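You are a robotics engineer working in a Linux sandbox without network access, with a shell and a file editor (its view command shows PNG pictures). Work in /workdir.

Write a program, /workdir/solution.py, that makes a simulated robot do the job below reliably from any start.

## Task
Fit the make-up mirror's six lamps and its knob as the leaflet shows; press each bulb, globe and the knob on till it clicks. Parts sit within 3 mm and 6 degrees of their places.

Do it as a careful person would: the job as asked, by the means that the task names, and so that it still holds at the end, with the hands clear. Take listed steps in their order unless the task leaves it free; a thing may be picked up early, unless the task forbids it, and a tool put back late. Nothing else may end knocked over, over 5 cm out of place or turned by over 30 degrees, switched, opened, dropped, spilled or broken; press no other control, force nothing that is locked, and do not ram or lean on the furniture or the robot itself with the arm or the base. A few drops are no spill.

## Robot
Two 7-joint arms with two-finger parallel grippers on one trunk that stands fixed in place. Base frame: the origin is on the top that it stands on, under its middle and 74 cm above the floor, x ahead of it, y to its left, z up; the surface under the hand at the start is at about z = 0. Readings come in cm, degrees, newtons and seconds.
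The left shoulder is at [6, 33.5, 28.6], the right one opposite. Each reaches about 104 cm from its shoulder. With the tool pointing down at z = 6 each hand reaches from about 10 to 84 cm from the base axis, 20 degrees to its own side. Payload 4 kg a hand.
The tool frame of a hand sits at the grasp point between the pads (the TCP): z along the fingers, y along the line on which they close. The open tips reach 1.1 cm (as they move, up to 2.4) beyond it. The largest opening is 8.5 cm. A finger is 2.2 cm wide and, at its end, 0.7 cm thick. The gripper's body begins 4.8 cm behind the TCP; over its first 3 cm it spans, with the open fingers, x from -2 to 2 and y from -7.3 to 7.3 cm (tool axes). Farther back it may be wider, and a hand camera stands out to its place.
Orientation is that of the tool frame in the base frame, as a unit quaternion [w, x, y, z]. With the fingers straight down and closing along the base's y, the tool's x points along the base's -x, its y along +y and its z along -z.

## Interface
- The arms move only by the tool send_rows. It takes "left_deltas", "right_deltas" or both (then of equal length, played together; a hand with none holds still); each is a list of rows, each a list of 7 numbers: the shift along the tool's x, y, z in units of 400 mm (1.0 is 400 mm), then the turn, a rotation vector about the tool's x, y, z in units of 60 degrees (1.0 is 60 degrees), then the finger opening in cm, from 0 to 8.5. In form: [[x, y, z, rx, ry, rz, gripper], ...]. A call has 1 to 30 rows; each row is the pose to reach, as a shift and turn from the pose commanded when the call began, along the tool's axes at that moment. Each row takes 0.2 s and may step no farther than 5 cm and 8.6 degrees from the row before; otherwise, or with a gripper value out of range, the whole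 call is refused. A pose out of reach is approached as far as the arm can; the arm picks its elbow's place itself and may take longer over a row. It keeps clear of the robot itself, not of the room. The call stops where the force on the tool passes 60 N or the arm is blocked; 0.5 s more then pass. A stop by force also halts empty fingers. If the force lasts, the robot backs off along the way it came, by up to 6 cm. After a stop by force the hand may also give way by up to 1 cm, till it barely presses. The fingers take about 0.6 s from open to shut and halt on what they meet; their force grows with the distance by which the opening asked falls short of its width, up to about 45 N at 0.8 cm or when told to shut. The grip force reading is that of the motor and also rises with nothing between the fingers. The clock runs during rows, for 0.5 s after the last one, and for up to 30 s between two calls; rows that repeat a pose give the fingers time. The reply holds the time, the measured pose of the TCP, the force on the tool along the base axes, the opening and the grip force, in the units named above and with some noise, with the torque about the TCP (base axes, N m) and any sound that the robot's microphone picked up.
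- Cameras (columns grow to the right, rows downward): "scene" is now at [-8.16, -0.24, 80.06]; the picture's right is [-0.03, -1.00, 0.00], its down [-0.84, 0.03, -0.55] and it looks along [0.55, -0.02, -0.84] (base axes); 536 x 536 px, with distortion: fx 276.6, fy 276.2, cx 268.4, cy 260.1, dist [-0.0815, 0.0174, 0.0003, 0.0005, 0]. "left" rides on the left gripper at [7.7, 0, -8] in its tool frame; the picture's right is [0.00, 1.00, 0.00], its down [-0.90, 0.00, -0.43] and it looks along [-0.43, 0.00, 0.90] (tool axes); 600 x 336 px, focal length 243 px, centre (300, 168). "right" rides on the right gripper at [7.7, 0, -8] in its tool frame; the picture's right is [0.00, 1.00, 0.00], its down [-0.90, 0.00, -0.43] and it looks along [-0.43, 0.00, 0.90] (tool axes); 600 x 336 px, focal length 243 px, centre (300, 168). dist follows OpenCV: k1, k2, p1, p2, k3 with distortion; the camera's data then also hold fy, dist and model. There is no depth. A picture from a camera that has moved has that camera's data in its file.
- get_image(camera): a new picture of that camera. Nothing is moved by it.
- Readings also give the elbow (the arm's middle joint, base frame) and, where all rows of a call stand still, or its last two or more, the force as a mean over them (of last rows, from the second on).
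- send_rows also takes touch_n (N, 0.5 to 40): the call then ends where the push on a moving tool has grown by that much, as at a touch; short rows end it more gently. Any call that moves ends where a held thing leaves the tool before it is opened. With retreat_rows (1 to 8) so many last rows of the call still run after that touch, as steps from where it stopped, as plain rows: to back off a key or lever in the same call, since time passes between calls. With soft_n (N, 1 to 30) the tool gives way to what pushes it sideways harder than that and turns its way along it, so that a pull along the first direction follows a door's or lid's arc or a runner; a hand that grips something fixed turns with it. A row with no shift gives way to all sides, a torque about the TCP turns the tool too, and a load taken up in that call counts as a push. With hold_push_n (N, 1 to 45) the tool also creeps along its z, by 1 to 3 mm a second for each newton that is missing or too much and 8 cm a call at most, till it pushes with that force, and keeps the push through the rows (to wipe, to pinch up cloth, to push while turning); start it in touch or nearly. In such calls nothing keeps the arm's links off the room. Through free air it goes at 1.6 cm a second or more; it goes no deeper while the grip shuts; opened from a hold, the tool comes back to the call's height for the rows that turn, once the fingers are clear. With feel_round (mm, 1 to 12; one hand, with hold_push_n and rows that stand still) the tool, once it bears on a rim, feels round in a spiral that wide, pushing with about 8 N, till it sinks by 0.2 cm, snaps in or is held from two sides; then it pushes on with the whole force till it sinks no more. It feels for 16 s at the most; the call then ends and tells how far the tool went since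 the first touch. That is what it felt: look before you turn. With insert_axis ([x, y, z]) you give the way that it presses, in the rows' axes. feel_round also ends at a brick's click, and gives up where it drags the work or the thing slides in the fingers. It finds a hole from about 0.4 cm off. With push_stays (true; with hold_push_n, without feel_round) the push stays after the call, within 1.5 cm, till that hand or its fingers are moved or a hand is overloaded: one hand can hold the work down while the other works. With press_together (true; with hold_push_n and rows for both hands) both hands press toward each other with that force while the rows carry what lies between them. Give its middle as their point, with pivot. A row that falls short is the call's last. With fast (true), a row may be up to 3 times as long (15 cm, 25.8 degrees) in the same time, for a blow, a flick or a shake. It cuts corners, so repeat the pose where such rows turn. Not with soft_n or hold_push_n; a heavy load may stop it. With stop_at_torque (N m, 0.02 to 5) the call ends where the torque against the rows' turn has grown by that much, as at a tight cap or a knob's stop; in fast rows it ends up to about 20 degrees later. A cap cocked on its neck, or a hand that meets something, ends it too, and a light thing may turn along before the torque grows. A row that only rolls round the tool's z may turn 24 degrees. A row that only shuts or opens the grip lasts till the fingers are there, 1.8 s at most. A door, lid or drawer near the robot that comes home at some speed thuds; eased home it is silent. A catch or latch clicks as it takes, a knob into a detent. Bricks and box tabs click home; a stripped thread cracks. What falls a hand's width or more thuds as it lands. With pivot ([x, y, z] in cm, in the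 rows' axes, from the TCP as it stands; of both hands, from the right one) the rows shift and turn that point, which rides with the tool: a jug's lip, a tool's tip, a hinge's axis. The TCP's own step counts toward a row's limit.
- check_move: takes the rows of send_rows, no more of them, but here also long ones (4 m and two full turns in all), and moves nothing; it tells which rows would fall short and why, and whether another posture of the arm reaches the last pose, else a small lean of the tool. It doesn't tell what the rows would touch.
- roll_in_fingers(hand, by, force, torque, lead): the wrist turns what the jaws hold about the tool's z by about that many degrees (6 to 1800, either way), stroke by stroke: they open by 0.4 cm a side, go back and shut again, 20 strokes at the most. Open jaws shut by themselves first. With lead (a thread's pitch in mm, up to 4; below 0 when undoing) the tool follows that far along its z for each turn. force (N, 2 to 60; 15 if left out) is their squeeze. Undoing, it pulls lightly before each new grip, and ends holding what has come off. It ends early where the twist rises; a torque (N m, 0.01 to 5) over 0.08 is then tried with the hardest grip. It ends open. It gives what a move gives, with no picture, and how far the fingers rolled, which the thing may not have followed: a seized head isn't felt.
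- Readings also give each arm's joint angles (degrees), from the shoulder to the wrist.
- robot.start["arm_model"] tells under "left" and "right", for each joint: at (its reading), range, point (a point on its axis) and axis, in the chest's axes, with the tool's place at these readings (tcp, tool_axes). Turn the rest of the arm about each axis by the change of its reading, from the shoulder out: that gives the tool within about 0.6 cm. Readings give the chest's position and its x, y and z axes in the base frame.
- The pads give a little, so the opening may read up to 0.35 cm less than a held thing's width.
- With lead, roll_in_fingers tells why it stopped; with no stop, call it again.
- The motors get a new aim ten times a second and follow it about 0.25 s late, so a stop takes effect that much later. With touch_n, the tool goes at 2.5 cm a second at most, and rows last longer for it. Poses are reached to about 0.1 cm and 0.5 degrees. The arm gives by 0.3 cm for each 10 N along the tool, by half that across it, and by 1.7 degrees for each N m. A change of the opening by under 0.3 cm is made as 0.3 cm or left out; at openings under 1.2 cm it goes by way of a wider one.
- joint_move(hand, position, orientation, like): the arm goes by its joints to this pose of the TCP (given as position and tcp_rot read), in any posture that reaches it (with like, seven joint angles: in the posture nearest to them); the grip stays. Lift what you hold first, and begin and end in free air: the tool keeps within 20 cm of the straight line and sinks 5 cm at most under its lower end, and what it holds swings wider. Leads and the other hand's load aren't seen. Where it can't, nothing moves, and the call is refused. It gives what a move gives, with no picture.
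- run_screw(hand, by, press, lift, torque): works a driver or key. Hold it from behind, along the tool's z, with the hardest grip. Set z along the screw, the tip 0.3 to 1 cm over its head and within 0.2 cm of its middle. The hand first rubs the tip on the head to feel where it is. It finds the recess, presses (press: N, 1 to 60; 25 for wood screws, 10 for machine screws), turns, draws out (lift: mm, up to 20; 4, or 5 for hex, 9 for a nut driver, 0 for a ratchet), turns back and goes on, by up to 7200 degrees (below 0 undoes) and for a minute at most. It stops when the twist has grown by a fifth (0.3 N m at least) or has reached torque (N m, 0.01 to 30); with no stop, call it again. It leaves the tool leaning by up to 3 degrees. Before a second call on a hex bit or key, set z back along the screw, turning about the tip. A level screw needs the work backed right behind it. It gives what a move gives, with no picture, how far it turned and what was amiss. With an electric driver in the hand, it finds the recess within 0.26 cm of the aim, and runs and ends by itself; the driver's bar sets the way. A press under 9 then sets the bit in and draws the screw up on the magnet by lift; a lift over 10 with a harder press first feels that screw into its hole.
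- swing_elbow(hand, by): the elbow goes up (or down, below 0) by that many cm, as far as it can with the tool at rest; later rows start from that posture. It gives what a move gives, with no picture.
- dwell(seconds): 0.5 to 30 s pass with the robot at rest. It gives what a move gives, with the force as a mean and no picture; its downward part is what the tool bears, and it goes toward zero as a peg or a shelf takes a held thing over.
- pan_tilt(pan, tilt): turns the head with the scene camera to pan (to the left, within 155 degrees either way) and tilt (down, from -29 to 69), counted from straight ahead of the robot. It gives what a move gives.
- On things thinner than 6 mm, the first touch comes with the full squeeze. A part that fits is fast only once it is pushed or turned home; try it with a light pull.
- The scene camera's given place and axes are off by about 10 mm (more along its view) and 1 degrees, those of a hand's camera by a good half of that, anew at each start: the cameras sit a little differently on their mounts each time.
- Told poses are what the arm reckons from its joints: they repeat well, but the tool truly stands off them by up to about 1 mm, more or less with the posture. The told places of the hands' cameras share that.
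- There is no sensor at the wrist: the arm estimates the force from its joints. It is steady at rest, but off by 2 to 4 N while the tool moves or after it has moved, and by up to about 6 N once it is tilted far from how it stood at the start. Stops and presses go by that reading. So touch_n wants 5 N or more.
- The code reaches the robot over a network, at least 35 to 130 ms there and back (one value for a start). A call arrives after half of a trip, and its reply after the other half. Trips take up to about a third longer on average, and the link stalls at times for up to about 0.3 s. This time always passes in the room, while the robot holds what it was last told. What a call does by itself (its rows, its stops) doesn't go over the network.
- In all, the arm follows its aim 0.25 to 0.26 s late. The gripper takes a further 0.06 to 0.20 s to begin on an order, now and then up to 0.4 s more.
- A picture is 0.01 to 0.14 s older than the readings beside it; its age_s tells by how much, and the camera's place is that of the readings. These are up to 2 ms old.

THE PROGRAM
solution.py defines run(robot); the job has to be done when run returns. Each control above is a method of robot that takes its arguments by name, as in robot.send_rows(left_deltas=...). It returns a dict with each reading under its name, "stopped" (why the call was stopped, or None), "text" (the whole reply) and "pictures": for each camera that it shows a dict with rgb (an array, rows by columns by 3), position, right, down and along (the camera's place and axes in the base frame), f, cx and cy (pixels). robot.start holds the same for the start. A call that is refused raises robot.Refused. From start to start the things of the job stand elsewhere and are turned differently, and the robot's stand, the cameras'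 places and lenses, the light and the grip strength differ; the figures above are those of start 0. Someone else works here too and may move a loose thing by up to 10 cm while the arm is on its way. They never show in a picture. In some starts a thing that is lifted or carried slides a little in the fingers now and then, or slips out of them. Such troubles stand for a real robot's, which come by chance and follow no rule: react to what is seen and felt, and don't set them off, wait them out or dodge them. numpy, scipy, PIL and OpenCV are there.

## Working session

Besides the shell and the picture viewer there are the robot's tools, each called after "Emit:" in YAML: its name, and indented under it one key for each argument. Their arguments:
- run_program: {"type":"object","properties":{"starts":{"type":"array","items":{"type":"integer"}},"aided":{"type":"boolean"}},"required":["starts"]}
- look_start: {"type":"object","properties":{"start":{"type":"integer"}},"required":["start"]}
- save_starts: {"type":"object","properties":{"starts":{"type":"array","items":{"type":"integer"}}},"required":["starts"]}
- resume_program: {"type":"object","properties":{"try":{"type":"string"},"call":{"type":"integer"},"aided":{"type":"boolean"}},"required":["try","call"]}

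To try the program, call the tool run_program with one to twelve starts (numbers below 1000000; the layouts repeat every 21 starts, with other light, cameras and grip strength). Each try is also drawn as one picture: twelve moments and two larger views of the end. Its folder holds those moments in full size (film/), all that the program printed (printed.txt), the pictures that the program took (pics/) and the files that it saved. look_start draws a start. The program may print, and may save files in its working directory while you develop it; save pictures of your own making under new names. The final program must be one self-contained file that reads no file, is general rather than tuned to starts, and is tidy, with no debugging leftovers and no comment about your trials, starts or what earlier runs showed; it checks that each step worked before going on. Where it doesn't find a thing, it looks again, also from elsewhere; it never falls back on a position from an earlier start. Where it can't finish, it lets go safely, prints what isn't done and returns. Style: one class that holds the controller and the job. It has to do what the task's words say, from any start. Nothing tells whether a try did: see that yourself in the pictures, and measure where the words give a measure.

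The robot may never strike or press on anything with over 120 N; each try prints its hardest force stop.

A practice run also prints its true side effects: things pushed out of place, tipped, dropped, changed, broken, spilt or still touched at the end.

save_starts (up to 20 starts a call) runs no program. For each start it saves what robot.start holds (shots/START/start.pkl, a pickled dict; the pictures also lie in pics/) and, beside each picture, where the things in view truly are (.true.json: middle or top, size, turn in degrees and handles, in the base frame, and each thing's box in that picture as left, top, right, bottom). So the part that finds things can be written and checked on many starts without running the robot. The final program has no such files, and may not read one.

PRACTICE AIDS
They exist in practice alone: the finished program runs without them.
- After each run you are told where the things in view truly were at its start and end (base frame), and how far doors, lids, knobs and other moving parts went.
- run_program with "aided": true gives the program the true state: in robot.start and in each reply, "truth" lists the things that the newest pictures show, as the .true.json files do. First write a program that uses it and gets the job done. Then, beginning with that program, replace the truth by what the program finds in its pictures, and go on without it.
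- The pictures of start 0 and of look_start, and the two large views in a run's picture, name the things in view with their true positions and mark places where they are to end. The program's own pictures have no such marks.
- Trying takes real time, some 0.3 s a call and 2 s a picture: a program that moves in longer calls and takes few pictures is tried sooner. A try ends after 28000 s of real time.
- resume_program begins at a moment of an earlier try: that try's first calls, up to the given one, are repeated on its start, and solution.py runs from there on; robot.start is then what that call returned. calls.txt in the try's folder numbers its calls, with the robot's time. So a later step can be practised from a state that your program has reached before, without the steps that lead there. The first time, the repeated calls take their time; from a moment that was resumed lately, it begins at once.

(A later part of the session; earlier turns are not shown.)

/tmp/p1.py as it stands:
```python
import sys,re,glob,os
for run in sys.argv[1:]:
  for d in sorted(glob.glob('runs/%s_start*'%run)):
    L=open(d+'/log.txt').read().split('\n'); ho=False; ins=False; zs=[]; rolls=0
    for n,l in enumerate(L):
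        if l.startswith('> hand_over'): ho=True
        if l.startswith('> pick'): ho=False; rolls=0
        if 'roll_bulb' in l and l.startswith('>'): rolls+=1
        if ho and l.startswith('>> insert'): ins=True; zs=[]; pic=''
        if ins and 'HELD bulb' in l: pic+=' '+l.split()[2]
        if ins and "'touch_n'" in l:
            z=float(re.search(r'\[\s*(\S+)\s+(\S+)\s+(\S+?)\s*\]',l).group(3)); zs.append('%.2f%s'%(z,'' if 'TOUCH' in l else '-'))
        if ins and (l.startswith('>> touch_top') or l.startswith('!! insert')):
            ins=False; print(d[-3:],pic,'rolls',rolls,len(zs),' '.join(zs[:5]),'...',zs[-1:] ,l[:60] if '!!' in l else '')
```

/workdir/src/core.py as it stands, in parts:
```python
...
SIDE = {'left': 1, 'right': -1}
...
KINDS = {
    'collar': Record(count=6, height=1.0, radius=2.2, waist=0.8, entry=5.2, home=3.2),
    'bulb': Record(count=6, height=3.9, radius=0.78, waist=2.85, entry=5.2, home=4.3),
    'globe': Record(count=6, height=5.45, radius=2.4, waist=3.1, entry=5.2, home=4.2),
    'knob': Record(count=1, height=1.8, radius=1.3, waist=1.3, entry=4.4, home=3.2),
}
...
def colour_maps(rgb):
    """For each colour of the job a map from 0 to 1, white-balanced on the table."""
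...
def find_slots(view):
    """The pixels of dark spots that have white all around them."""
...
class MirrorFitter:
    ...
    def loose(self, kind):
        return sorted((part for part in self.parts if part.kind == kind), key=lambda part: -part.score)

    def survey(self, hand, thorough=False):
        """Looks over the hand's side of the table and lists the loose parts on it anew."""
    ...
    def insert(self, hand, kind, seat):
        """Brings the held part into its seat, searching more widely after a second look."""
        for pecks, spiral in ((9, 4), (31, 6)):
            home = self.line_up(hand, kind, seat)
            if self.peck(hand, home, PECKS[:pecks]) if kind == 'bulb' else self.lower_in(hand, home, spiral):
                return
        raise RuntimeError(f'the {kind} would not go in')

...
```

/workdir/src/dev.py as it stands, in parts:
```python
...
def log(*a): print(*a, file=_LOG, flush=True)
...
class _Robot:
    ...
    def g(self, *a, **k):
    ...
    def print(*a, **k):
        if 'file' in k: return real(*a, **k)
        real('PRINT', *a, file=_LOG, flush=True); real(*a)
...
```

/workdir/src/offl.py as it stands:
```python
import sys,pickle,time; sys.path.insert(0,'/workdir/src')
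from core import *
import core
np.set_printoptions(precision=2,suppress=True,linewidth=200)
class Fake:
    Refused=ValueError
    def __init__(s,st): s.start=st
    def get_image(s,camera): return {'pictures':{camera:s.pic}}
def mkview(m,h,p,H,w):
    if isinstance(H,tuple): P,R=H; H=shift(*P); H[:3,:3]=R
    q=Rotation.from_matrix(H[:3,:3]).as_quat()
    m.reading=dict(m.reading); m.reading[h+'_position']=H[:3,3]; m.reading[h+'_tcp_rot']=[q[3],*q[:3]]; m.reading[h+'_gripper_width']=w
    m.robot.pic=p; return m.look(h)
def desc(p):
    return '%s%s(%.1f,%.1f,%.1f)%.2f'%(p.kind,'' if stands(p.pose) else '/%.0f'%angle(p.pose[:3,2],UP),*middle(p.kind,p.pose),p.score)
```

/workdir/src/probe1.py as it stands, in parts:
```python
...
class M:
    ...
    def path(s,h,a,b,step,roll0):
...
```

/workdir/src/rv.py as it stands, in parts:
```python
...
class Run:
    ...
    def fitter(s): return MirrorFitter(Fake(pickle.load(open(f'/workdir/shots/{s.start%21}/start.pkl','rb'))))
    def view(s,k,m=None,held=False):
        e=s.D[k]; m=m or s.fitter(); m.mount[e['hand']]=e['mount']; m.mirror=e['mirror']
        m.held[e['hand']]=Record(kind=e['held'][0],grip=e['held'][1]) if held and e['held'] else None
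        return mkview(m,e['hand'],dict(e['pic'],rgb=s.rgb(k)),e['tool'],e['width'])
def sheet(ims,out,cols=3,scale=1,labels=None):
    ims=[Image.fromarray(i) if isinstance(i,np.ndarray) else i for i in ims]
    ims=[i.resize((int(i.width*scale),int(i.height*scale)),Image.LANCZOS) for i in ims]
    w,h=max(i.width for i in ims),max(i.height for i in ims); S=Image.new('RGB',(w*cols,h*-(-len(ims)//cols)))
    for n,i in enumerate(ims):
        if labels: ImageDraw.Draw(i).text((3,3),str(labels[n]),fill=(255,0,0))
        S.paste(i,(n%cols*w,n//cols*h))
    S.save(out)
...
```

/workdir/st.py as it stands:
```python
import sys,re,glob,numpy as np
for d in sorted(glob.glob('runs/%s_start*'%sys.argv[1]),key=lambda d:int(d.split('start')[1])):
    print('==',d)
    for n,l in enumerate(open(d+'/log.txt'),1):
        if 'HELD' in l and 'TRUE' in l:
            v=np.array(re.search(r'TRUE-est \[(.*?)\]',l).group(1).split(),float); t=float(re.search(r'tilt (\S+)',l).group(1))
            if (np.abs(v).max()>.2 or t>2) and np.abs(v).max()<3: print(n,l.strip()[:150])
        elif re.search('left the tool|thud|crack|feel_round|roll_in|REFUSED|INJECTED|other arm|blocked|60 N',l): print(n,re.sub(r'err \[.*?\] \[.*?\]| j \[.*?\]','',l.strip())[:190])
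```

```bash
cd /workdir && python3 st.py 027; grep -E "^(> |PRINT|!!)" runs/027_start112/log.txt | cut -c1-150 | head -150
```

```text
== runs/027_start100
936 #545 834.5  l [46.79 17.54  8.5 ] n3  F [12 10  6] w 4.68 {'hold_push_n': 10, 'feel_round': 4, 'insert_axis': [0.005663571845954837, 0.0028068142658083054, 0.9999800226742642]} the left tool
== runs/027_start112
== runs/027_start113
838 #487 752.4  l [47.06  7.64  8.59] n3  F [0 1 2] w 4.83 {'hold_push_n': 10, 'feel_round': 4, 'insert_axis': [0.00474086693280306, -0.004184999785051375, 0.9999800047788582]} the left tool wen
== runs/027_start114
851 #514 796.0  l [55.93  7.64  8.54] n3  F [-1  0  2] w 4.72 {'hold_push_n': 10, 'feel_round': 4, 'insert_axis': [0.00320374776532098, 0.006457460405335052, 0.9999740182651596]} the left tool w
899 #542 836.8  l [37.99  7.71  8.56] n3  F [-2 -1  3] w 4.85 {'hold_push_n': 10, 'feel_round': 4, 'insert_axis': [0.0017345307664145227, 0.0009963048692900028, 0.9999979993878123]} the left too
945 #568 878.1  l [46.82  7.57  8.5 ] n3  F [0 1 1] w 4.67 {'hold_push_n': 10, 'feel_round': 4, 'insert_axis': [-0.0015864267487954256, -0.0012183277301594125, 0.9999979994618547]} the left tool
998 #599 929.0  l [58.52 -6.03  5.98] n3  F [-1 -1  2] w 2.55 {'hold_push_n': 10, 'feel_round': 4, 'insert_axis': [-0.0038610655901514836, 0.0010392102002478112, 0.9999920060753825]} the left to
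== runs/027_start115
578 #335 513.5  l [48.11 25.02 10.6 ] n17  F [ 0 -1  1] w 0.6 {'touch_n': 7} stopped in row 5 (left hand): the held thing left the tool; the commanded pose is now the measured one
957 #566 883.6  l [56.07  7.73  8.59] n3  F [1 1 3] w 4.84 {'hold_push_n': 10, 'feel_round': 4, 'insert_axis': [-0.0004575561705146014, -0.007193022767915123, 0.9999740251955606]} the left tool 
== runs/027_start116
866 #509 784.2  l [46.97 17.64  8.54] n3  F [2 2 0] w 4.68 {'hold_push_n': 10, 'feel_round': 4, 'insert_axis': [0.0024366481484074747, -0.0031728439764977475, 0.9999919978714338]} the left tool 
913 #536 823.4  l [38.   17.7   8.53] n3  F [2 1 1] w 4.68 {'hold_push_n': 10, 'feel_round': 4, 'insert_axis': [0.00280371402116984, -0.000371962059869893, 0.9999960004079583]} the left tool wen
== runs/027_start117
245 #142 225.5  r [ 49.93 -22.49   9.74] n7  F [-1  0  0] w 3.5  stopped in row 7 (right hand): the held thing left the tool; the commanded pose is now the measured one
251 #143 226.1  r [ 49.93 -22.52   9.75] n10  F [-1  0  0] w 3.5  stopped in row 1 (right hand): the held thing left the tool; the commanded pose is now the measured one
252 !! clear_hands RuntimeError('the right arm was stopped: stopped in row 1 (right hand): the held thing left the tool; the commanded pose is now the measured one')
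253 PRINT trying again: the right arm was stopped: stopped in row 1 (right hand): the held thing left the tool; the commanded pose is now the measured one
963 #579 915.3  l [47.15  7.65  8.25] n3  F [0 1 3] w 4.67 {'hold_push_n': 10, 'feel_round': 4, 'insert_axis': [-0.004465348535257647, -0.0002580779395377392, 0.9999899969790873]} the left tool 
1010 #606 955.4  l [56.36  7.83  8.62] n3  F [1 0 3] w 4.79 {'hold_push_n': 10, 'feel_round': 4, 'insert_axis': [-0.0007285624502115634, -0.002734110733486251, 0.9999959969096142]} the left tool 
== runs/027_start118
851 #515 795.1  r [38.01 -9.62  8.47] n3  F [-2  1 11] w 4.67 {'hold_push_n': 10, 'feel_round': 4, 'insert_axis': [-0.0007599802405137466, 0.0018499519012505669, 0.9999980000519985]} the right t
949 #573 879.8  l [37.99 17.61  8.54] n3  F [0 0 2] w 4.67 {'hold_push_n': 10, 'feel_round': 4, 'insert_axis': [-0.001218842100004995, 0.0015844947300064946, 0.9999980018981968]} the left tool w
1047 #629 967.9  l [58.57  3.82  5.94] n3  F [0 0 0] w 2.56 {'hold_push_n': 10, 'feel_round': 4, 'insert_axis': [-0.0007656432102640168, -0.0018471392331173668, 0.9999980009315659]} the left tool
== runs/027_start119
916 #546 835.0  l [46.94  7.73  8.54] n3  F [-2  0  2] w 4.84 {'hold_push_n': 10, 'feel_round': 4, 'insert_axis': [-0.0017320744792026054, -0.0010000430018490796, 0.9999979999139961]} the left t
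964 #574 876.1  l [55.94  7.75  8.53] n3  F [1 0 1] w 4.68 {'hold_push_n': 10, 'feel_round': 4, 'insert_axis': [0.006309829850656687, 0.0004441287973512351, 0.9999799941983172]} the left tool we
1012 #602 917.5  l [37.98  7.66  8.46] n3  F [1 2 3] w 4.68 {'hold_push_n': 10, 'feel_round': 4, 'insert_axis': [0.003732409422135906, -0.002459633832253374, 0.9999900096107543]} the left tool we
== runs/027_start120
810 #477 739.5  r [38.04 -9.76  8.52] n3  F [-1  1  6] w 4.84 {'hold_push_n': 10, 'feel_round': 4, 'insert_axis': [0.0017338066265048181, 0.0009990410007227521, 0.9999979979138258]} the right to
858 #505 797.8  l [47.07 17.56  8.53] n3  F [-5  9 10] w 4.84 {'hold_push_n': 10, 'feel_round': 4, 'insert_axis': [-0.0009963048692900021, 0.0017345307664145214, 0.9999979993878121]} the left to
907 #534 841.5  l [55.87 17.7   8.56] n3  F [1 1 1] w 4.68 {'hold_push_n': 10, 'feel_round': 4, 'insert_axis': [-0.0, -0.0, 0.9999999999999999]} the left tool went since the first touch: [-0.2, 
955 #562 879.6  l [38.01 17.74  8.53] n3  F [0 0 4] w 4.68 {'hold_push_n': 10, 'feel_round': 4, 'insert_axis': [0.005609469681056435, -0.0007361928825352241, 0.9999839958069011]} the left tool w
1006 #591 922.8  l [58.59  3.96  6.01] n3  F [0 2 2] w 2.6 {'hold_push_n': 10, 'feel_round': 4, 'insert_axis': [-0.0024494145899130113, -0.0014136621347497955, 0.9999960009557716]} the left tool 
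== runs/027_start122
285 #163 265.9  r [ 37.98 -23.68   9.76] n8  F [0 1 0] w 3.49  stopped in row 8 (right hand): the held thing left the tool; the commanded pose is now the measured one
1144 #679 1116.8  l [47.    7.73  8.49] n3  F [-2  2  4] w 4.68 {'hold_push_n': 10, 'feel_round': 4, 'insert_axis': [-0.0010027751451872299, 0.001731338324524857, 0.9999979984528035]} the left to
== runs/027_start202
960 #570 893.0  l [38.09 17.71  8.55] n3  F [-2 -1 -1] w 4.68 {'hold_push_n': 10, 'feel_round': 4, 'insert_axis': [0.005609469681056435, -0.0007361928825352241, 0.9999839958069011]} the left too
1060 #628 986.3  l [58.52  3.9   5.99] n3  F [-3 -1  2] w 2.56 {'hold_push_n': 10, 'feel_round': 4, 'insert_axis': [0.00031161453282289755, -0.004458484854235309, 0.9999900123547171]} the left to
> clear_hands
> find_mirror right
> calibrate right
> calibrate left
> clear_hands
> survey right
> survey left
> survey left
> survey right
> pick right collar(52.4,-38.0,1.0)0.86 grasp([ 52.45 -38.     2.89] open 5.8 tilt 0 cost 0.1)
!! reach_down RuntimeError('the collar has moved')
!! pick RuntimeError('the collar has moved')
PRINT trying again: the collar has moved
> clear_hands
> survey right
> survey left
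> survey left
> survey right
> pick right collar(52.4,-38.0,1.0)0.87 grasp([ 52.44 -38.     2.89] open 5.8 tilt 0 cost 0.2)
> fit right collar 5
> pick right collar(44.9,-38.0,1.0)0.77 grasp([ 44.94 -38.04   2.89] open 5.8 tilt 0 cost 0.1)
!! reach_down RuntimeError('the collar has moved')
!! pick RuntimeError('the collar has moved')
PRINT trying again: the collar has moved
> clear_hands
> survey right
> survey left
> survey left
> survey right
> pick right collar(44.9,-38.0,1.0)0.77 grasp([ 44.94 -38.04   2.89] open 5.8 tilt 0 cost 0.3)
> fit right collar 3
> pick right collar(37.4,-38.1,1.0)0.50 grasp([ 37.42 -38.06   2.89] open 5.8 tilt 0 cost 2.6)
!! reach_down RuntimeError('the collar has moved')
!! pick RuntimeError('the collar has moved')
PRINT trying again: the collar has moved
> clear_hands
> survey right
> survey left
> survey left
> survey right
> pick right collar(37.4,-38.0,1.0)0.50 grasp([ 37.42 -38.05   2.89] open 5.8 tilt 0 cost 2.9)
> fit right collar 1
> pick left collar(38.8,40.7,0.5)0.89 grasp([38.78 40.68  2.39] open 5.8 tilt 0 cost 2.0)
> fit left collar 0
> pick left collar(46.2,41.3,0.5)0.88 grasp([46.16 41.35  2.39] open 5.8 tilt 0 cost 0.0)
> fit left collar 4
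> pick left collar(44.2,32.9,1.0)0.82 grasp([44.17 32.94  2.89] open 5.8 tilt 0 cost 0.2)
> fit left collar 2
> pick left bulb(36.6,19.4,2.5)0.93 grasp([36.55 19.42  4.87] open 3.0 tilt 0 cost 0.7)
> fit left bulb 4
> pick right bulb(52.4,-31.8,2.5)0.95 grasp([ 52.44 -31.8    4.87] open 3.0 tilt 0 cost 0.1)
> fit right bulb 5
> pick right bulb(44.9,-31.9,2.5)0.92 grasp([ 44.91 -31.86   4.87] open 3.0 tilt 0 cost 0.3)
> fit right bulb 3
> pick left bulb/90(60.4,30.7,1.3)0.73 grasp([61.46 32.96  3.54] open 1.8 tilt 0 cost 11.6)
> hand_over left
> fit right bulb 2
> pick left bulb/90(47.5,19.9,1.3)0.79 grasp([47.67 19.95  3.14] open 2.3 tilt 0 cost 13.5)
> set_down left 
> clear_hands
> survey left
> pick left bulb/90(48.1,24.9,1.3)0.80 grasp([49.35 27.07  3.11] open 1.8 tilt 0 cost 0.6)
> hand_over left
> fit right bulb 0
> pick right bulb/90(29.5,-45.3,0.8)0.43 grasp([ 28.59 -45.76   2.86] open 2.3 tilt 18 cost 17.9)
> set_down right 
> clear_hands
> survey right
> survey left
> survey right
> pick right bulb/90(40.7,-38.1,1.3)0.55 grasp([ 41.94 -35.95   3.11] open 1.8 tilt 0 cost 0.9)
> hand_over right
> fit left bulb 1
> pick left globe(56.7,41.1,2.7)0.96 grasp([56.75 41.06  4.19] open 6.2 tilt 0 cost 0.0)
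> fit left globe 4
> pick left globe(36.2,26.3,3.2)0.90 grasp([36.22 26.3   4.69] open 6.2 tilt 0 cost 1.5)
> fit left globe 0
> pick left globe(36.6,33.0,3.2)0.85 grasp([36.58 33.01  4.69] open 6.2 tilt 0 cost 1.7)
> fit left globe 2
> pick right globe(44.9,-45.5,3.2)0.47 grasp([ 44.9  -45.5    4.69] open 6.2 tilt 0 cost 0.0)
> fit right globe 3
> pick right globe(37.4,-45.5,3.2)0.41 grasp([ 37.41 -45.55   4.69] open 6.2 tilt 0 cost 0.6)
> fit right globe 1
> clear_hands
> survey right
> survey left
> survey left
> survey right
> clear_hands
> survey right
> survey left
> pick right globe/157(52.2,-45.4,3.8)0.57 grasp([ 52.85 -45.6    4.47] open 6.2 tilt 27 cost 31.6)
> set_down right 
> clear_hands
> survey right
> pick right globe/110(52.4,-38.0,3.0)0.60 grasp([ 52.68 -38.95   3.77] open 6.2 tilt 36 cost 18.8)
> set_down right 
> clear_hands
> survey right
> pick right globe/91(61.2,-45.9,2.9)0.55 grasp([ 60.78 -45.09   3.9 ] open 6.2 tilt 27 cost 16.1)
> set_down right 
> clear_hands
> survey right
> pick right globe/157(48.8,-40.1,3.8)0.57 grasp([ 49.24 -40.87   4.18] open 6.2 tilt 45 cost 29.7)
> set_down right 
> clear_hands
> survey right
> survey left
> survey right
> pick right globe/68(49.7,-41.1,2.8)0.43 grasp([ 49.78 -40.4    4.03] open 6.2 tilt 18 cost 13.0)
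> set_down right 
> clear_hands
> survey right
> pick right globe/157(48.7,-40.2,3.7)0.54 grasp([ 49.27 -40.86   4.08] open 6.2 tilt 45 cost 30.1)
> set_down right 
> clear_hands
> survey right
> pick right globe/67(48.4,-40.7,2.8)0.60 grasp([ 48.42 -40.36   4.  ] open 6.2 tilt 0 cost 13.1)
> set_down right 
> clear_hands
> survey right
> pick right globe(48.8,-40.5,3.2)0.56 grasp([ 48.81 -40.54   4.69] open 6.2 tilt 0 cost 0.0)
> fit right globe 5
> pick left knob(55.3,27.8,1.4)0.69 grasp([55.34 27.76  3.13] open 4.0 tilt 0 cost 0.0)
> fit left knob 0
> clear_hands
PRINT all six lamps and the knob are fitted
```

```bash
cd /workdir && cat cx.py; cat src/rv.py | head -60; python3 /tmp/p1.py 027
```

```text
import sys,re,glob
# usage: cx.py run from to   |  cx.py run f k (k-th failure: from the last top-level step on)
d=glob.glob('runs/%s'%sys.argv[1])[0]; L=open(d+'/log.txt').read().split('\n')
def show(a,b):
    for n in range(a,b):
        l=L[n]
        if l.startswith('>> sight') or (l.startswith('!!') and L[n-1].startswith('!!')): continue
        l=re.sub(r' j \[.*?\]|stops so far.*?N|; the commanded pose.*|np.float64','',l); l=re.sub(r'\s+',' ',l).replace('[ ','[').replace("{'touch_n': ","{t").replace('stopped in row','stop')
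        print(n+1,l[:200])
if sys.argv[2]=='f':
    F=[n for n,l in enumerate(L) if l.startswith('PRINT trying')]
    for k in sys.argv[3:]:
        b=F[int(k)]; a=max(n for n in range(b) if L[n].startswith('> pick')); show(a,b); print()
else: show(int(sys.argv[2])-1,int(sys.argv[3]))
import sys,glob,os; sys.path.insert(0,'/workdir/src'); sys.path.insert(0,'/workdir')
from offl import *
from PIL import Image, ImageDraw
class Run:
    def __init__(s,d):
        if not os.path.isdir(d): d='/workdir/runs/'+d
        s.d=d; s.start=int(d.split('start')[-1])
        s.files=[f for f in sorted(glob.glob(d+'/pics/*.png'),key=lambda f:int(os.path.basename(f).split('_')[0])) if not os.path.basename(f).startswith('000')]
        s.D={e['k']:e for e in pickle.load(open(d+'/data.pkl','rb'))} if os.path.exists(d+'/data.pkl') else {}
    def rgb(s,k): return np.array(Image.open(s.files[k-1]).convert('RGB'))
    def fitter(s): return MirrorFitter(Fake(pickle.load(open(f'/workdir/shots/{s.start%21}/start.pkl','rb'))))
    def view(s,k,m=None,held=False):
        e=s.D[k]; m=m or s.fitter(); m.mount[e['hand']]=e['mount']; m.mirror=e['mirror']
        m.held[e['hand']]=Record(kind=e['held'][0],grip=e['held'][1]) if held and e['held'] else None
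        return mkview(m,e['hand'],dict(e['pic'],rgb=s.rgb(k)),e['tool'],e['width'])
def sheet(ims,out,cols=3,scale=1,labels=None):
    ims=[Image.fromarray(i) if isinstance(i,np.ndarray) else i for i in ims]
    ims=[i.resize((int(i.width*scale),int(i.height*scale)),Image.LANCZOS) for i in ims]
    w,h=max(i.width for i in ims),max(i.height for i in ims); S=Image.new('RGB',(w*cols,h*-(-len(ims)//cols)))
    for n,i in enumerate(ims):
        if labels: ImageDraw.Draw(i).text((3,3),str(labels[n]),fill=(255,0,0))
        S.paste(i,(n%cols*w,n//cols*h))
    S.save(out)
def overlay(view,shape,pose,zoom=4,half=(70,60),centre=None,img=None):
    c=project(view,apply(pose,np.concatenate([p[3] for p in shape])).mean(0)) if centre is None else centre
    x0=int(np.clip(c[0]-half[0],0,600-2*half[0])); y0=int(np.clip(c[1]-half[1],0,336-2*half[1]))
    src=view.rgb if img is None else img
    im=(src*(0.6+0.4*view.free[...,None])).astype(np.uint8)[y0:y0+2*half[1],x0:x0+2*half[0]]
    im=np.ascontiguousarray(cv2.resize(im,None,fx=zoom,fy=zoom,interpolation=cv2.INTER_CUBIC))
    for v,col,pts,nrm,sc in outlines([view],shape,pose):
        for p in (project(v,pts)-[x0,y0]+.5)*zoom: cv2.circle(im,(int(p[0]),int(p[1])),1,(255,0,0),-1)
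    return im
if __name__=='__main__':
    r=Run(sys.argv[1]); ks=list(map(int,sys.argv[2:])); sheet([r.rgb(k) for k in ks],'/workdir/v/s.png',min(len(ks),2 if len(ks)<=4 else 3),1,ks)
100  63 rolls 0 3 10.05- 9.55 8.77- ... ['8.77-'] 
100  74 rolls 0 3 9.95- 9.62 8.87 ... ['8.87'] 
112  172 rolls 0 3 9.97- 9.54 8.79 ... ['8.79'] 
112  183 rolls 0 3 10.03- 9.50 8.71 ... ['8.71'] 
112  214 rolls 0 3 9.94- 9.51 8.72- ... ['8.72-'] 
113  63 rolls 0 3 10.08- 9.58 8.79- ... ['8.79-'] 
113  74 rolls 0 3 10.05- 9.49 8.72 ... ['8.72'] 
114  59 rolls 0 10 10.02- 9.58 9.41 9.40 9.58 ... ['8.80-'] 
114  63 rolls 0 9 10.07- 9.58 9.53 9.56 9.58 ... ['8.78-'] 
114  67 rolls 0 11 10.07- 9.57 9.59 9.58 9.56 ... ['8.79'] 
115  69 rolls 0 4 10.08- 9.45 9.27 8.69- ... ['8.69-'] 
115  84 rolls 0 10 10.11- 9.56 9.32 9.39 9.49 ... ['8.77-'] 
115  95 rolls 0 3 10.04- 9.53 8.78 ... ['8.78'] 
116  47 rolls 0 3 10.06- 9.55 8.76- ... ['8.76-'] 
116  63 rolls 0 3 10.02- 9.44 8.65 ... ['8.65'] 
116  67 rolls 0 3 10.02- 9.59 8.82 ... ['8.82'] 
117  90 rolls 0 3 10.01- 9.56 8.82 ... ['8.82'] 
117  105 rolls 0 3 10.01- 9.51 8.74 ... ['8.74'] 
118  55 rolls 0 3 9.98- 9.53 8.78 ... ['8.78'] 
118  63 rolls 0 3 10.04- 9.61 8.85- ... ['8.85-'] 
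118  74 rolls 3 3 10.13- 9.38 8.59 ... ['8.59'] 
119  59 rolls 0 9 10.04- 9.58 9.38 9.41 9.58 ... ['8.79'] 
119  70 rolls 0 4 10.17- 9.67 9.49 8.86- ... ['8.86-'] 
119  81 rolls 1 3 10.06- 9.47 8.70- ... ['8.70-'] 
120  59 rolls 0 3 10.01- 9.68 8.92 ... ['8.92'] 
120  63 rolls 0 3 10.00- 9.38 8.60 ... ['8.60'] 
120  74 rolls 0 3 9.98- 9.46 8.69 ... ['8.69'] 
122  96 rolls 0 3 10.02- 9.53 8.75 ... ['8.75'] 
122  100 rolls 0 11 10.02- 9.44 9.41 9.44 9.42 ... ['8.67-'] 
122  111 rolls 0 3 9.97- 9.34 8.57 ... ['8.57'] 
202  47 rolls 0 3 10.04- 9.47 8.68- ... ['8.68-'] 
202  70 rolls 0 3 10.02- 9.21 8.42 ... ['8.42'] 
202  81 rolls 2 3 10.01- 9.44 8.64 ... ['8.64'] 
```

```bash
cd /workdir && cat > /tmp/m1.py <<'E'
import sys; sys.path.insert(0,'/workdir/src')
from rv import *
r=Run(sys.argv[1]); ims=[];lab=[]
for k in map(int,sys.argv[2:]):
    rgb=r.rgb(k); M=colour_maps(rgb)
    ims+= [rgb, (np.dstack([M['brass'],M['table'],M['tray']])*255).astype(np.uint8), (np.dstack([M['white']]*3)*255).astype(np.uint8)]; lab+=[k,'brass,table,tray','white']
sheet(ims,'/workdir/v/s.png',3,1,lab)
E
python3 /tmp/m1.py 027_start112 12 13 14; python3 cx.py 027_start112 f 0; grep -n "parts" runs/027_start112/log.txt | head -4 | cut -c1-700
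```

```text
107 > pick right collar(52.4,-38.0,1.0)0.86 grasp([52.45 -38. 2.89] open 5.8 tilt 0 cost 0.1)
108  #87 167.9 r [52.45 -37.96 9.27] n8 err [0. 0.04 0.03] [0.1 0.2 -0. ] F [-1 0 0] w 5.8 
110  [0. 1. 0. 0. 0. 0.]]
111  #88 pic 40 right
112  = moved [-0.14 0.01] turned 0.0 
113  #89 169.3 r [52.28 -37.98 9.21] n3 err [-0.03 0.01 -0.03] [0.1 0.2 -0. ] F [0 0 0] w 5.8 
114 >> reach_down right collar(52.3,-38.0,1.0)0.86 grasp([52.31 -37.99 2.89] open 5.8 tilt 0 cost 0.0)
115  #90 172.0 r [52.27 -38.06 4.38] n10 err [-0.04 -0.07 0.01] [0.1 0.2 -0. ] F [0 0 -1] w 5.8 {t7} 
116 >>> sight right collar(52.3,-38.0,1.0)0.86
117  #91 pic 41 right
118  = moved [0. 0.] turned 0.0 
119  #92 173.6 r [52.28 -38.08 4.33] n1 err [-0.03 -0.09 -0.04] [0.1 0.2 -0. ] F [0 1 0] w 5.8 
120  #93 175.2 r [52.32 -37.98 2.82] n5 err [0.01 0.01 -0.07] [0.1 -0.3 -0. ] F [0 0 -1] w 5.8 {t7} 
121 >>> sight right collar(52.3,-38.0,1.0)0.86
122  #94 pic 42 right
123  = moved [0.73 0.47] turned 0.0 
124 !! reach_down RuntimeError('the collar has moved')

45:   parts 7 bulb(52.5,-31.8,2.5)1.00 bulb(45.0,-31.8,2.5)0.99 collar(52.5,-38.0,1.0)0.96 collar(45.0,-38.0,1.0)0.91 collar(37.4,-38.1,1.0)0.56 globe(52.4,-45.5,3.2)0.56 globe(45.0,-45.5,3.2)0.52 
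57:   parts 17 bulb(52.5,-31.8,2.5)1.00 bulb(45.0,-31.8,2.5)0.99 collar(52.5,-38.0,1.0)0.96 collar(45.0,-38.0,1.0)0.91 collar(37.4,-38.1,1.0)0.56 globe(52.4,-45.5,3.2)0.56 globe(45.0,-45.5,3.2)0.52 bulb(36.6,19.4,2.5)0.99 globe(36.3,26.3,3.2)0.96 globe(56.8,41.0,2.7)0.93 collar(38.8,40.6,0.5)0.93 collar(46.2,41.3,0.5)0.92 globe(36.6,33.0,3.2)0.91 collar(44.2,32.9,1.0)0.86 bulb/90(47.6,19.9,1.3)0.84 knob(55.3,27.8,1.4)0.75 bulb/90(60.4,30.7,1.3)0.68 
80:   parts 17 bulb(52.5,-31.8,2.5)1.00 bulb(45.0,-31.8,2.5)0.99 collar(52.5,-38.0,1.0)0.96 collar(45.0,-38.0,1.0)0.91 collar(37.4,-38.1,1.0)0.56 globe(52.4,-45.5,3.2)0.56 globe(45.0,-45.5,3.2)0.52 bulb(36.5,19.4,2.5)0.92 globe(56.8,41.1,2.7)0.91 collar(38.8,40.7,0.5)0.88 collar(46.2,41.4,0.5)0.87 globe(36.2,26.3,3.2)0.85 globe(36.6,33.0,3.2)0.82 collar(44.2,32.9,1.0)0.81 bulb/90(47.5,19.9,1.3)0.78 bulb/90(60.4,30.7,1.3)0.72 knob(55.4,27.8,1.4)0.69 
105:   parts 17 bulb(36.5,19.4,2.5)0.92 globe(56.8,41.1,2.7)0.91 collar(38.8,40.7,0.5)0.88 collar(46.2,41.4,0.5)0.87 globe(36.2,26.3,3.2)0.85 globe(36.6,33.0,3.2)0.82 collar(44.2,32.9,1.0)0.81 bulb/90(47.5,19.9,1.3)0.78 bulb/90(60.4,30.7,1.3)0.72 knob(55.4,27.8,1.4)0.69 bulb(52.4,-31.8,2.5)0.97 bulb(44.9,-31.9,2.5)0.93 collar(52.4,-38.0,1.0)0.86 collar(44.9,-38.0,1.0)0.75 collar(37.4,-38.1,1.0)0.47 globe(44.9,-45.5,3.2)0.43 globe(52.4,-45.4,3.2)0.43 
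```

View /workdir/v/s.png

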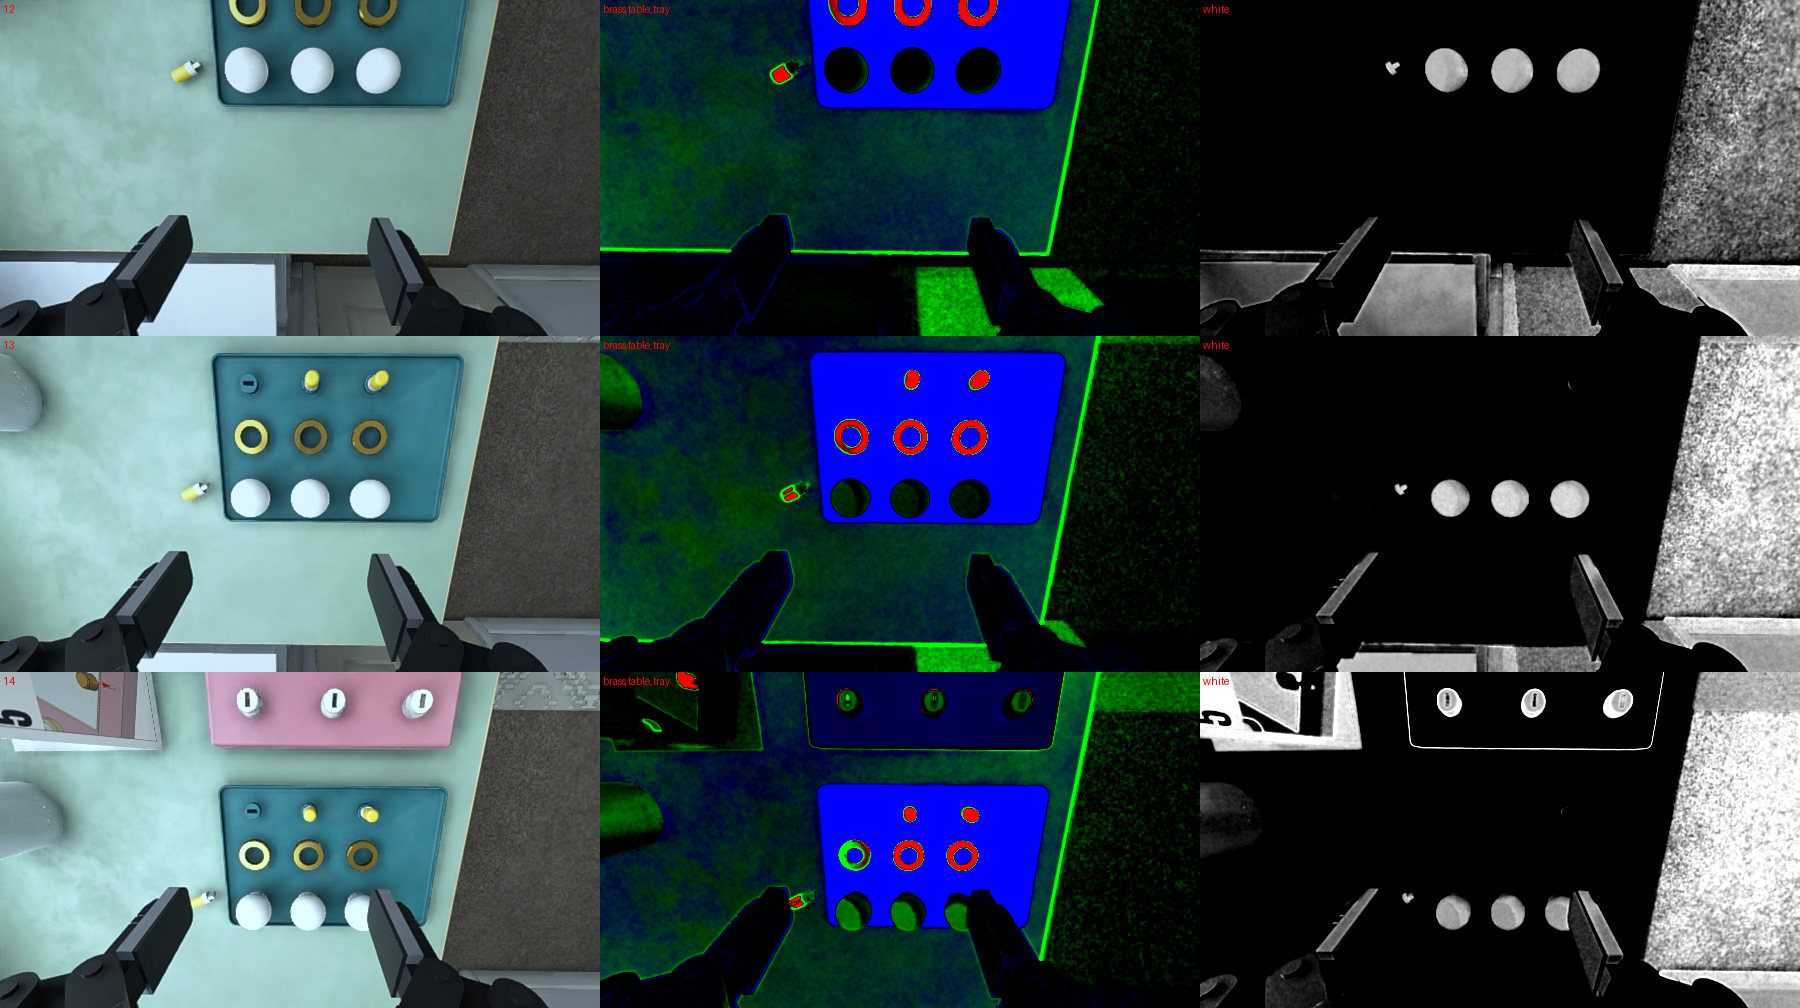

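```bash
cd /workdir && cat > /tmp/c1.py <<'E'
import sys; sys.path.insert(0,'/workdir/src')
from rv import *
out=[]
def tab(rgb):
    image=cv2.GaussianBlur(rgb.astype(np.float32),(0,0),.7)+8
    ch=np.log(image[...,::2]/image[...,1:2]); light=image.max(2)
    m=(ch.sum(2)<-0.12)&(ch.sum(2)>-0.45)&(abs(ch[...,0]-ch[...,1])<0.4)&(light>110)&(light<240)
    return np.median(ch[m],0),m.mean(),np.median(light[m])
for d in sorted(glob.glob('shots/*')):
    for h in SIDE:
        f=glob.glob(d+'/pics/*%s.png'%h)
        if f: out.append((d,h,*tab(np.array(Image.open(f[0]).convert('RGB')))))
for d in sorted(glob.glob('runs/02[47]_start*')):
    r=Run(os.path.basename(d))
    for h,k in (('right',13),('left',17)):
        out.append((d,r.D[k]['hand'],*tab(r.rgb(k))))
C=np.array([o[2] for o in out]); g=-(C.sum(1))/2; t=(C[:,0]-C[:,1])/2
print(len(C),'green',np.percentile(g,[0,2,10,50,90,98,100]).round(3),'sd',g.std(),'tint',np.percentile(t,[0,2,10,50,90,98,100]).round(3),t.std())
for i in np.argsort(-norm(C-[-.12,-.10],axis=1))[:14]: print(out[i][0],out[i][1],C[i].round(3),round(out[i][3],2),out[i][4])
print(np.percentile([o[4] for o in out],[0,5,50,95,100]))
E
python3 /tmp/c1.py
```

```text
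130 green [0.1  0.1  0.1  0.12 0.13 0.13 0.2 ] sd 0.010706751 tint [-0.11 -0.06 -0.04 -0.01  0.02  0.04  0.06] 0.023532184
runs/027_start112 right [-0.23 -0.01] 0.47 210.52867
shots/208 right [-0.23 -0.16] 0.05 119.94566
shots/14 right [-0.05 -0.17] 0.22 186.2633
runs/024_start105 right [-0.2  -0.06] 0.45 225.73062
runs/024_start104 left [-0.05 -0.16] 0.39 179.05583
shots/208 left [-0.06 -0.15] 0.25 175.71521
runs/024_start107 right [-0.18 -0.05] 0.5 219.66432
runs/027_start122 left [-0.19 -0.06] 0.42 164.11124
runs/024_start109 right [-0.18 -0.06] 0.47 186.49257
runs/024_start106 left [-0.06 -0.14] 0.38 173.8681
shots/12 left [-0.07 -0.14] 0.25 190.21997
runs/027_start114 right [-0.16 -0.06] 0.36 224.50433
runs/027_start114 left [-0.08 -0.14] 0.31 206.84816
shots/7 right [-0.08 -0.13] 0.28 185.79826
[119.95 160.07 186.91 222.67 226.18]
```

```bash
cd /workdir && cat /tmp/t7.py; cat src/offl.py; cat > /tmp/c2.py <<'E'
import sys; sys.path.insert(0,'/workdir/src')
from rv import *
def tab(rgb):
    image=cv2.GaussianBlur(rgb.astype(np.float32),(0,0),.7)+8
    ch=np.log(image[...,::2]/image[...,1:2]); light=image.max(2)
    m=(ch.sum(2)<-0.12)&(ch.sum(2)>-0.4)&(abs(ch[...,0]-ch[...,1])<0.36)&(light>90)&(light<240)
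    return (*np.median(ch[m],0),m.mean()) if m.any() else (0,0,0)
for d in sys.argv[1:]:
    r=Run(d)
    for h in SIDE:
        A=np.array([tab(r.rgb(k)) for k in r.D if r.D[k]['hand']==h])
        for lo,hi in ((0,.03),(.03,.1),(.1,.25),(.25,1)):
            B=A[(A[:,2]>lo)&(A[:,2]<=hi)]
            if len(B): print(d,h,lo,len(B),'r',np.percentile(B[:,0],[0,50,100]).round(3),'b',np.percentile(B[:,1],[0,50,100]).round(3))
r=Run('027_start112'); a=r.rgb(13); print(a[162,250],a[162,240],a[162,262],a[155,310],a[200,100],a[100,120]); a=r.rgb(14); print(a[25,245],a[35,252],a[30,338],a[35,410],a[40,180],a[60,300])
E
python3 /tmp/c2.py 027_start112 027_start114 024_start104 024_start105
```

```text
# offline survey against the truth
import sys; sys.path.insert(0,'/workdir/src')
from rv import *
def truths(r,ks):
    T={}
    for k in ks:
        for t in r.D[k]['truth'] or []:
            if any(x in t['name'] for x in KINDS): T[(t['name'],tuple(t['centre']))]=t
    return list(T.values())
def compare(m,T,side=None):
    used=set(); out=[]
    for p in m.parts:
        c=middle(p.kind,p.pose)
        if side and side*(c[1]-m.mirror[1,3])<0: continue
        L=[i for i,t in enumerate(T) if p.kind in t['name'] and norm(t['centre']-c)<1.5]
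        if not L:
            if p.score<.75 or len(m.parts)!=19: out.append('FALSE '+desc(p))
            continue
        i=min(L,key=lambda i:norm(T[i]['centre']-c)); used.add(i); t=T[i]; tilt=angle(p.pose[:3,2],UP); tt=t.get('tilt',0)
        if p.kind=='collar': tt=min(tt,180-tt); tilt=min(tilt,180-tilt)
        if norm(t['centre']-c)>.45 or abs(tilt-tt)>6 or p.score<.65: out.append('OFF %s %s t%d'%(desc(p),t['centre']-c,tt))
    out+=['MISSED %s %s t%s'%(t['name'],t['centre'],t.get('tilt')) for i,t in enumerate(T) if i not in used and (not side or side*(t['centre'][1]-m.mirror[1,3])>0)]
    return out
if __name__=='__main__':
  for name in sys.argv[1:]:
    r=Run(name); m=r.fitter(); m.park=lambda h:None; allk=[]
    for hand in ('right','left'):
        ks=[k for k,e in r.D.items() if e['hand']==hand and e['stack']==['survey']][:4]; allk+=ks
        it=iter(ks); m.look_from=lambda h,*a:r.view(next(it),m); m.mirror=r.D[ks[0]]['mirror']
        t=time.time(); m.survey(hand); t=time.time()-t
    print(name,len(m.parts),'%.0fs'%t,'min',{k:round(min([p.score for p in m.loose(k)]+[9]),2) for k in KINDS},*compare(m,truths(r,allk)),flush=True)
    pickle.dump((m.mirror,m.trays,m.leaflet,m.parts),open('/tmp/sv_%s.pkl'%name,'wb'))
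import sys,pickle,time; sys.path.insert(0,'/workdir/src')
from core import *
import core
np.set_printoptions(precision=2,suppress=True,linewidth=200)
class Fake:
    Refused=ValueError
    def __init__(s,st): s.start=st
    def get_image(s,camera): return {'pictures':{camera:s.pic}}
def mkview(m,h,p,H,w):
    if isinstance(H,tuple): P,R=H; H=shift(*P); H[:3,:3]=R
    q=Rotation.from_matrix(H[:3,:3]).as_quat()
    m.reading=dict(m.reading); m.reading[h+'_position']=H[:3,3]; m.reading[h+'_tcp_rot']=[q[3],*q[:3]]; m.reading[h+'_gripper_width']=w
    m.robot.pic=p; return m.look(h)
def desc(p):
    return '%s%s(%.1f,%.1f,%.1f)%.2f'%(p.kind,'' if stands(p.pose) else '/%.0f'%angle(p.pose[:3,2],UP),*middle(p.kind,p.pose),p.score)
027_start112 left 0.03 1 r [-0.14 -0.14 -0.14] b [-0.13 -0.13 -0.13]
027_start112 left 0.1 43 r [-0.15 -0.14 -0.13] b [-0.13 -0.1  -0.1 ]
027_start112 left 0.25 102 r [-0.15 -0.14 -0.13] b [-0.12 -0.1  -0.09]
027_start112 right 0.03 1 r [-0.25 -0.25 -0.25] b [-0.03 -0.03 -0.03]
027_start112 right 0.1 48 r [-0.25 -0.24 -0.2 ] b [-0.05 -0.02  0.02]
027_start112 right 0.25 153 r [-0.25 -0.24 -0.22] b [-0.04 -0.01 -0.  ]
027_start114 left 0.03 4 r [-0.08 -0.07 -0.07] b [-0.15 -0.13 -0.13]
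027_start114 left 0.1 19 r [-0.08 -0.07 -0.07] b [-0.14 -0.14 -0.13]
027_start114 left 0.25 24 r [-0.08 -0.08 -0.07] b [-0.14 -0.14 -0.13]
027_start114 right 0.03 1 r [-0.17 -0.17 -0.17] b [-0.07 -0.07 -0.07]
027_start114 right 0.1 17 r [-0.18 -0.17 -0.16] b [-0.08 -0.07 -0.05]
027_start114 right 0.25 31 r [-0.17 -0.16 -0.15] b [-0.07 -0.06 -0.05]
024_start104 left 0.03 2 r [-0.05 -0.05 -0.04] b [-0.16 -0.16 -0.16]
024_start104 left 0.1 22 r [-0.06 -0.05 -0.04] b [-0.18 -0.16 -0.15]
024_start104 left 0.25 30 r [-0.05 -0.05 -0.04] b [-0.16 -0.16 -0.15]
024_start104 right 0.1 23 r [-0.13 -0.12 -0.11] b [-0.12 -0.1  -0.1 ]
024_start104 right 0.25 26 r [-0.12 -0.12 -0.1 ] b [-0.11 -0.1  -0.09]
024_start105 left 0.1 27 r [-0.12 -0.11 -0.1 ] b [-0.12 -0.1  -0.1 ]
024_start105 left 0.25 34 r [-0.11 -0.11 -0.1 ] b [-0.12 -0.1  -0.1 ]
024_start105 right 0.1 21 r [-0.21 -0.21 -0.2 ] b [-0.08 -0.07 -0.06]
024_start105 right 0.25 28 r [-0.21 -0.2  -0.2 ] b [-0.08 -0.06 -0.05]
[220 246 255] [221 247 255] [184 209 221] [220 246 255] [175 218 218] [167 212 210]
[100 114 117] [228 254 255] [231 255 255] [209 228 240] [150 194 189] [198 149 178]
```

```bash
cd /workdir && cat /tmp/k7.py; ls runs | tr '\n' ' '; cp src/core.py src/core_v5.py; cat > /tmp/t8.py <<'E'
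import sys; sys.path.insert(0,'/workdir/src')
from rv import *
for name in sys.argv[1:]:
    r=Run(name); m=r.fitter(); m.park=lambda h:None; out=[]
    for hand in ('right','left'):
        ks=[k for k,e in r.D.items() if e['hand']==hand and e['stack']==['survey']][:4]
        it=iter(ks); m.look_from=lambda h,*a:r.view(next(it),m); m.mirror=r.D[ks[0]]['mirror']; m.survey(hand)
        ks=[k for k,e in r.D.items() if e['hand']==hand and e['stack']==['calibrate']][:5]
        out.append(sum(len(find_slots(r.view(k,m))) for k in ks))
    print(name[-7:],len(m.parts),'slots',out,*['%s %.2f/%.2f'%(k[:2],min([p.score for p in m.loose(k)]+[9]),np.mean([p.score for p in m.loose(k)] or [0])) for k in KINDS],flush=True)
E
R="$(ls runs | grep -E '^02[47]_' | tr '\n' ' ')"; set -- $R; (OMP_NUM_THREADS=1 python3 /tmp/t8.py ${@:1:12} > /tmp/a1.txt &  OMP_NUM_THREADS=1 python3 /tmp/t8.py ${@:13:12} > /tmp/a2.txt; wait); cat /tmp/a1.txt /tmp/a2.txt > /tmp/before.txt; cat /tmp/before.txt
```

```text
import sys,re; sys.path.insert(0,'/workdir/src')
from rv import *
import core
old=core.colour_maps
def variant(mode):
    def maps(rgb):
        M=old(rgb)
        if mode==0: return M
        ramp=lambda v,a,b: np.clip((v-a)/(b-a),0,1)
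        image=cv2.GaussianBlur(rgb.astype(np.float32),(0,0),.7)+8
        br=image[...,:2].min(2); top=max(np.percentile(br,99.8),225)
        g=ramp(br,top-28,top-10)*ramp(np.log(image[...,0]/image[...,1]),-.06,-.03)
        if mode==2: g=g*(1-M['table'])
        M['brass']=np.maximum(M['yellow'],g).astype(np.float32); return M
    return maps
R=[]
for d in sorted(glob.glob('runs/024_start*')+glob.glob('runs/018_start*')):
    r=Run(os.path.basename(d)); m=r.fitter(); L=open(d+'/log.txt').read().split('\n'); c=None
    for l in L:
        x=re.match(r'>+ sight \w+ (collar|knob)\(([^)]*)\)',l)
        if x: kind=x.group(1); c=np.array(x.group(2).split(','),float)
        elif c is not None and ' pic ' in l:
            k=int(l.split()[2]); p=shift(*c-[0,0,KINDS[kind].height/2]); row=[]
            v=r.view(k,m)
            for mode in (0,):
                v.maps=variant(mode)(v.rgb); q,s=locate([v],STANDING[kind],[p],.75,SLIDE); row+=[s,norm((q-p)[:2,3])]
            R.append(row); c=None
            if min(row[::2])<.55 or max(row[1::2])>.35: print(d[5:],k,kind,np.array(row),flush=True)
R=np.array(R); print(len(R),R.mean(0),(R[:,::2]<.6).sum(0),(R[:,1::2]>.3).sum(0))
002_start1 004_start0 005_start0 006_start0 007_start0 008_start0 009_start0 010_start0 011_start1 011_start2 011_start3 011_start4 011_start5 011_start7 012_start17 012_start2 012_start4 013_start2 014_start2 015_start0 015_start1 015_start10 015_start11 015_start12 015_start3 015_start4 015_start5 015_start6 015_start7 015_start8 015_start9 016_start2 017_start11 017_start2 017_start6 017_start8 018_start13 018_start14 018_start15 018_start16 018_start17 018_start18 018_start19 018_start2 018_start20 018_start22 018_start24 018_start31 019_start0 019_start1 019_start14 019_start3 019_start4 019_start5 019_start6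 019_start7 020_start0 021_start0 022_start12 022_start3 022_start7 023_start12 023_start3 023_start7 024_start100 024_start101 024_start102 024_start103 024_start104 024_start105 024_start106 024_start107 024_start108 024_start109 024_start110 024_start111 026_start202 027_start100 027_start112 027_start113 027_start114 027_start115 027_start116 027_start117 027_start118 027_start119 027_start120 027_start122 027_start202 tart100 19 slots [169, 524] co 0.84/0.93 bu 0.86/0.95 gl 0.91/0.93 kn 0.80/0.80
tart101 19 slots [95, 194] co 0.85/0.94 bu 0.78/0.89 gl 0.91/0.94 kn 0.82/0.82
tart102 19 slots [125, 235] co 0.86/0.92 bu 0.73/0.88 gl 0.88/0.92 kn 0.75/0.75
tart103 19 slots [101, 163] co 0.78/0.87 bu 0.68/0.85 gl 0.83/0.89 kn 0.73/0.73
tart104 19 slots [82, 228] co 0.82/0.92 bu 0.82/0.91 gl 0.92/0.95 kn 0.80/0.80
tart105 19 slots [96, 559] co 0.88/0.95 bu 0.77/0.90 gl 0.86/0.93 kn 0.81/0.81
tart106 19 slots [98, 231] co 0.86/0.93 bu 0.73/0.86 gl 0.90/0.94 kn 0.70/0.70
tart107 19 slots [95, 490] co 0.83/0.92 bu 0.81/0.92 gl 0.77/0.87 kn 0.74/0.74
tart108 19 slots [98, 300] co 0.84/0.93 bu 0.72/0.89 gl 0.88/0.94 kn 0.84/0.84
tart109 19 slots [106, 77] co 0.84/0.91 bu 0.83/0.91 gl 0.90/0.92 kn 0.75/0.75
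tart110 19 slots [131, 166] co 0.84/0.94 bu 0.78/0.92 gl 0.90/0.95 kn 0.83/0.83
tart111 19 slots [257, 583] co 0.89/0.96 bu 0.77/0.93 gl 0.87/0.93 kn 0.83/0.83
tart100 19 slots [188, 514] co 0.84/0.93 bu 0.84/0.94 gl 0.90/0.93 kn 0.79/0.79
tart112 17 slots [82, 262] co 0.56/0.86 bu 0.68/0.90 gl 0.52/0.77 kn 0.75/0.75
tart113 19 slots [97, 63] co 0.80/0.88 bu 0.81/0.93 gl 0.87/0.91 kn 0.71/0.71
tart114 19 slots [113, 63] co 0.83/0.90 bu 0.74/0.88 gl 0.88/0.92 kn 0.75/0.75
tart115 19 slots [73, 175] co 0.85/0.93 bu 0.81/0.90 gl 0.90/0.94 kn 0.82/0.82
tart116 19 slots [75, 251] co 0.84/0.92 bu 0.83/0.90 gl 0.92/0.95 kn 0.83/0.83
tart117 19 slots [73, 74] co 0.84/0.91 bu 0.77/0.90 gl 0.86/0.93 kn 0.78/0.78
tart118 19 slots [77, 66] co 0.84/0.91 bu 0.76/0.89 gl 0.83/0.90 kn 0.81/0.81
tart119 19 slots [72, 99] co 0.85/0.91 bu 0.79/0.87 gl 0.89/0.93 kn 0.74/0.74
tart120 19 slots [54, 100] co 0.83/0.91 bu 0.80/0.90 gl 0.86/0.91 kn 0.67/0.67
tart122 19 slots [124, 116] co 0.89/0.94 bu 0.77/0.88 gl 0.89/0.94 kn 0.79/0.79
tart202 19 slots [63, 484] co 0.76/0.92 bu 0.79/0.91 gl 0.87/0.93 kn 0.82/0.82
```

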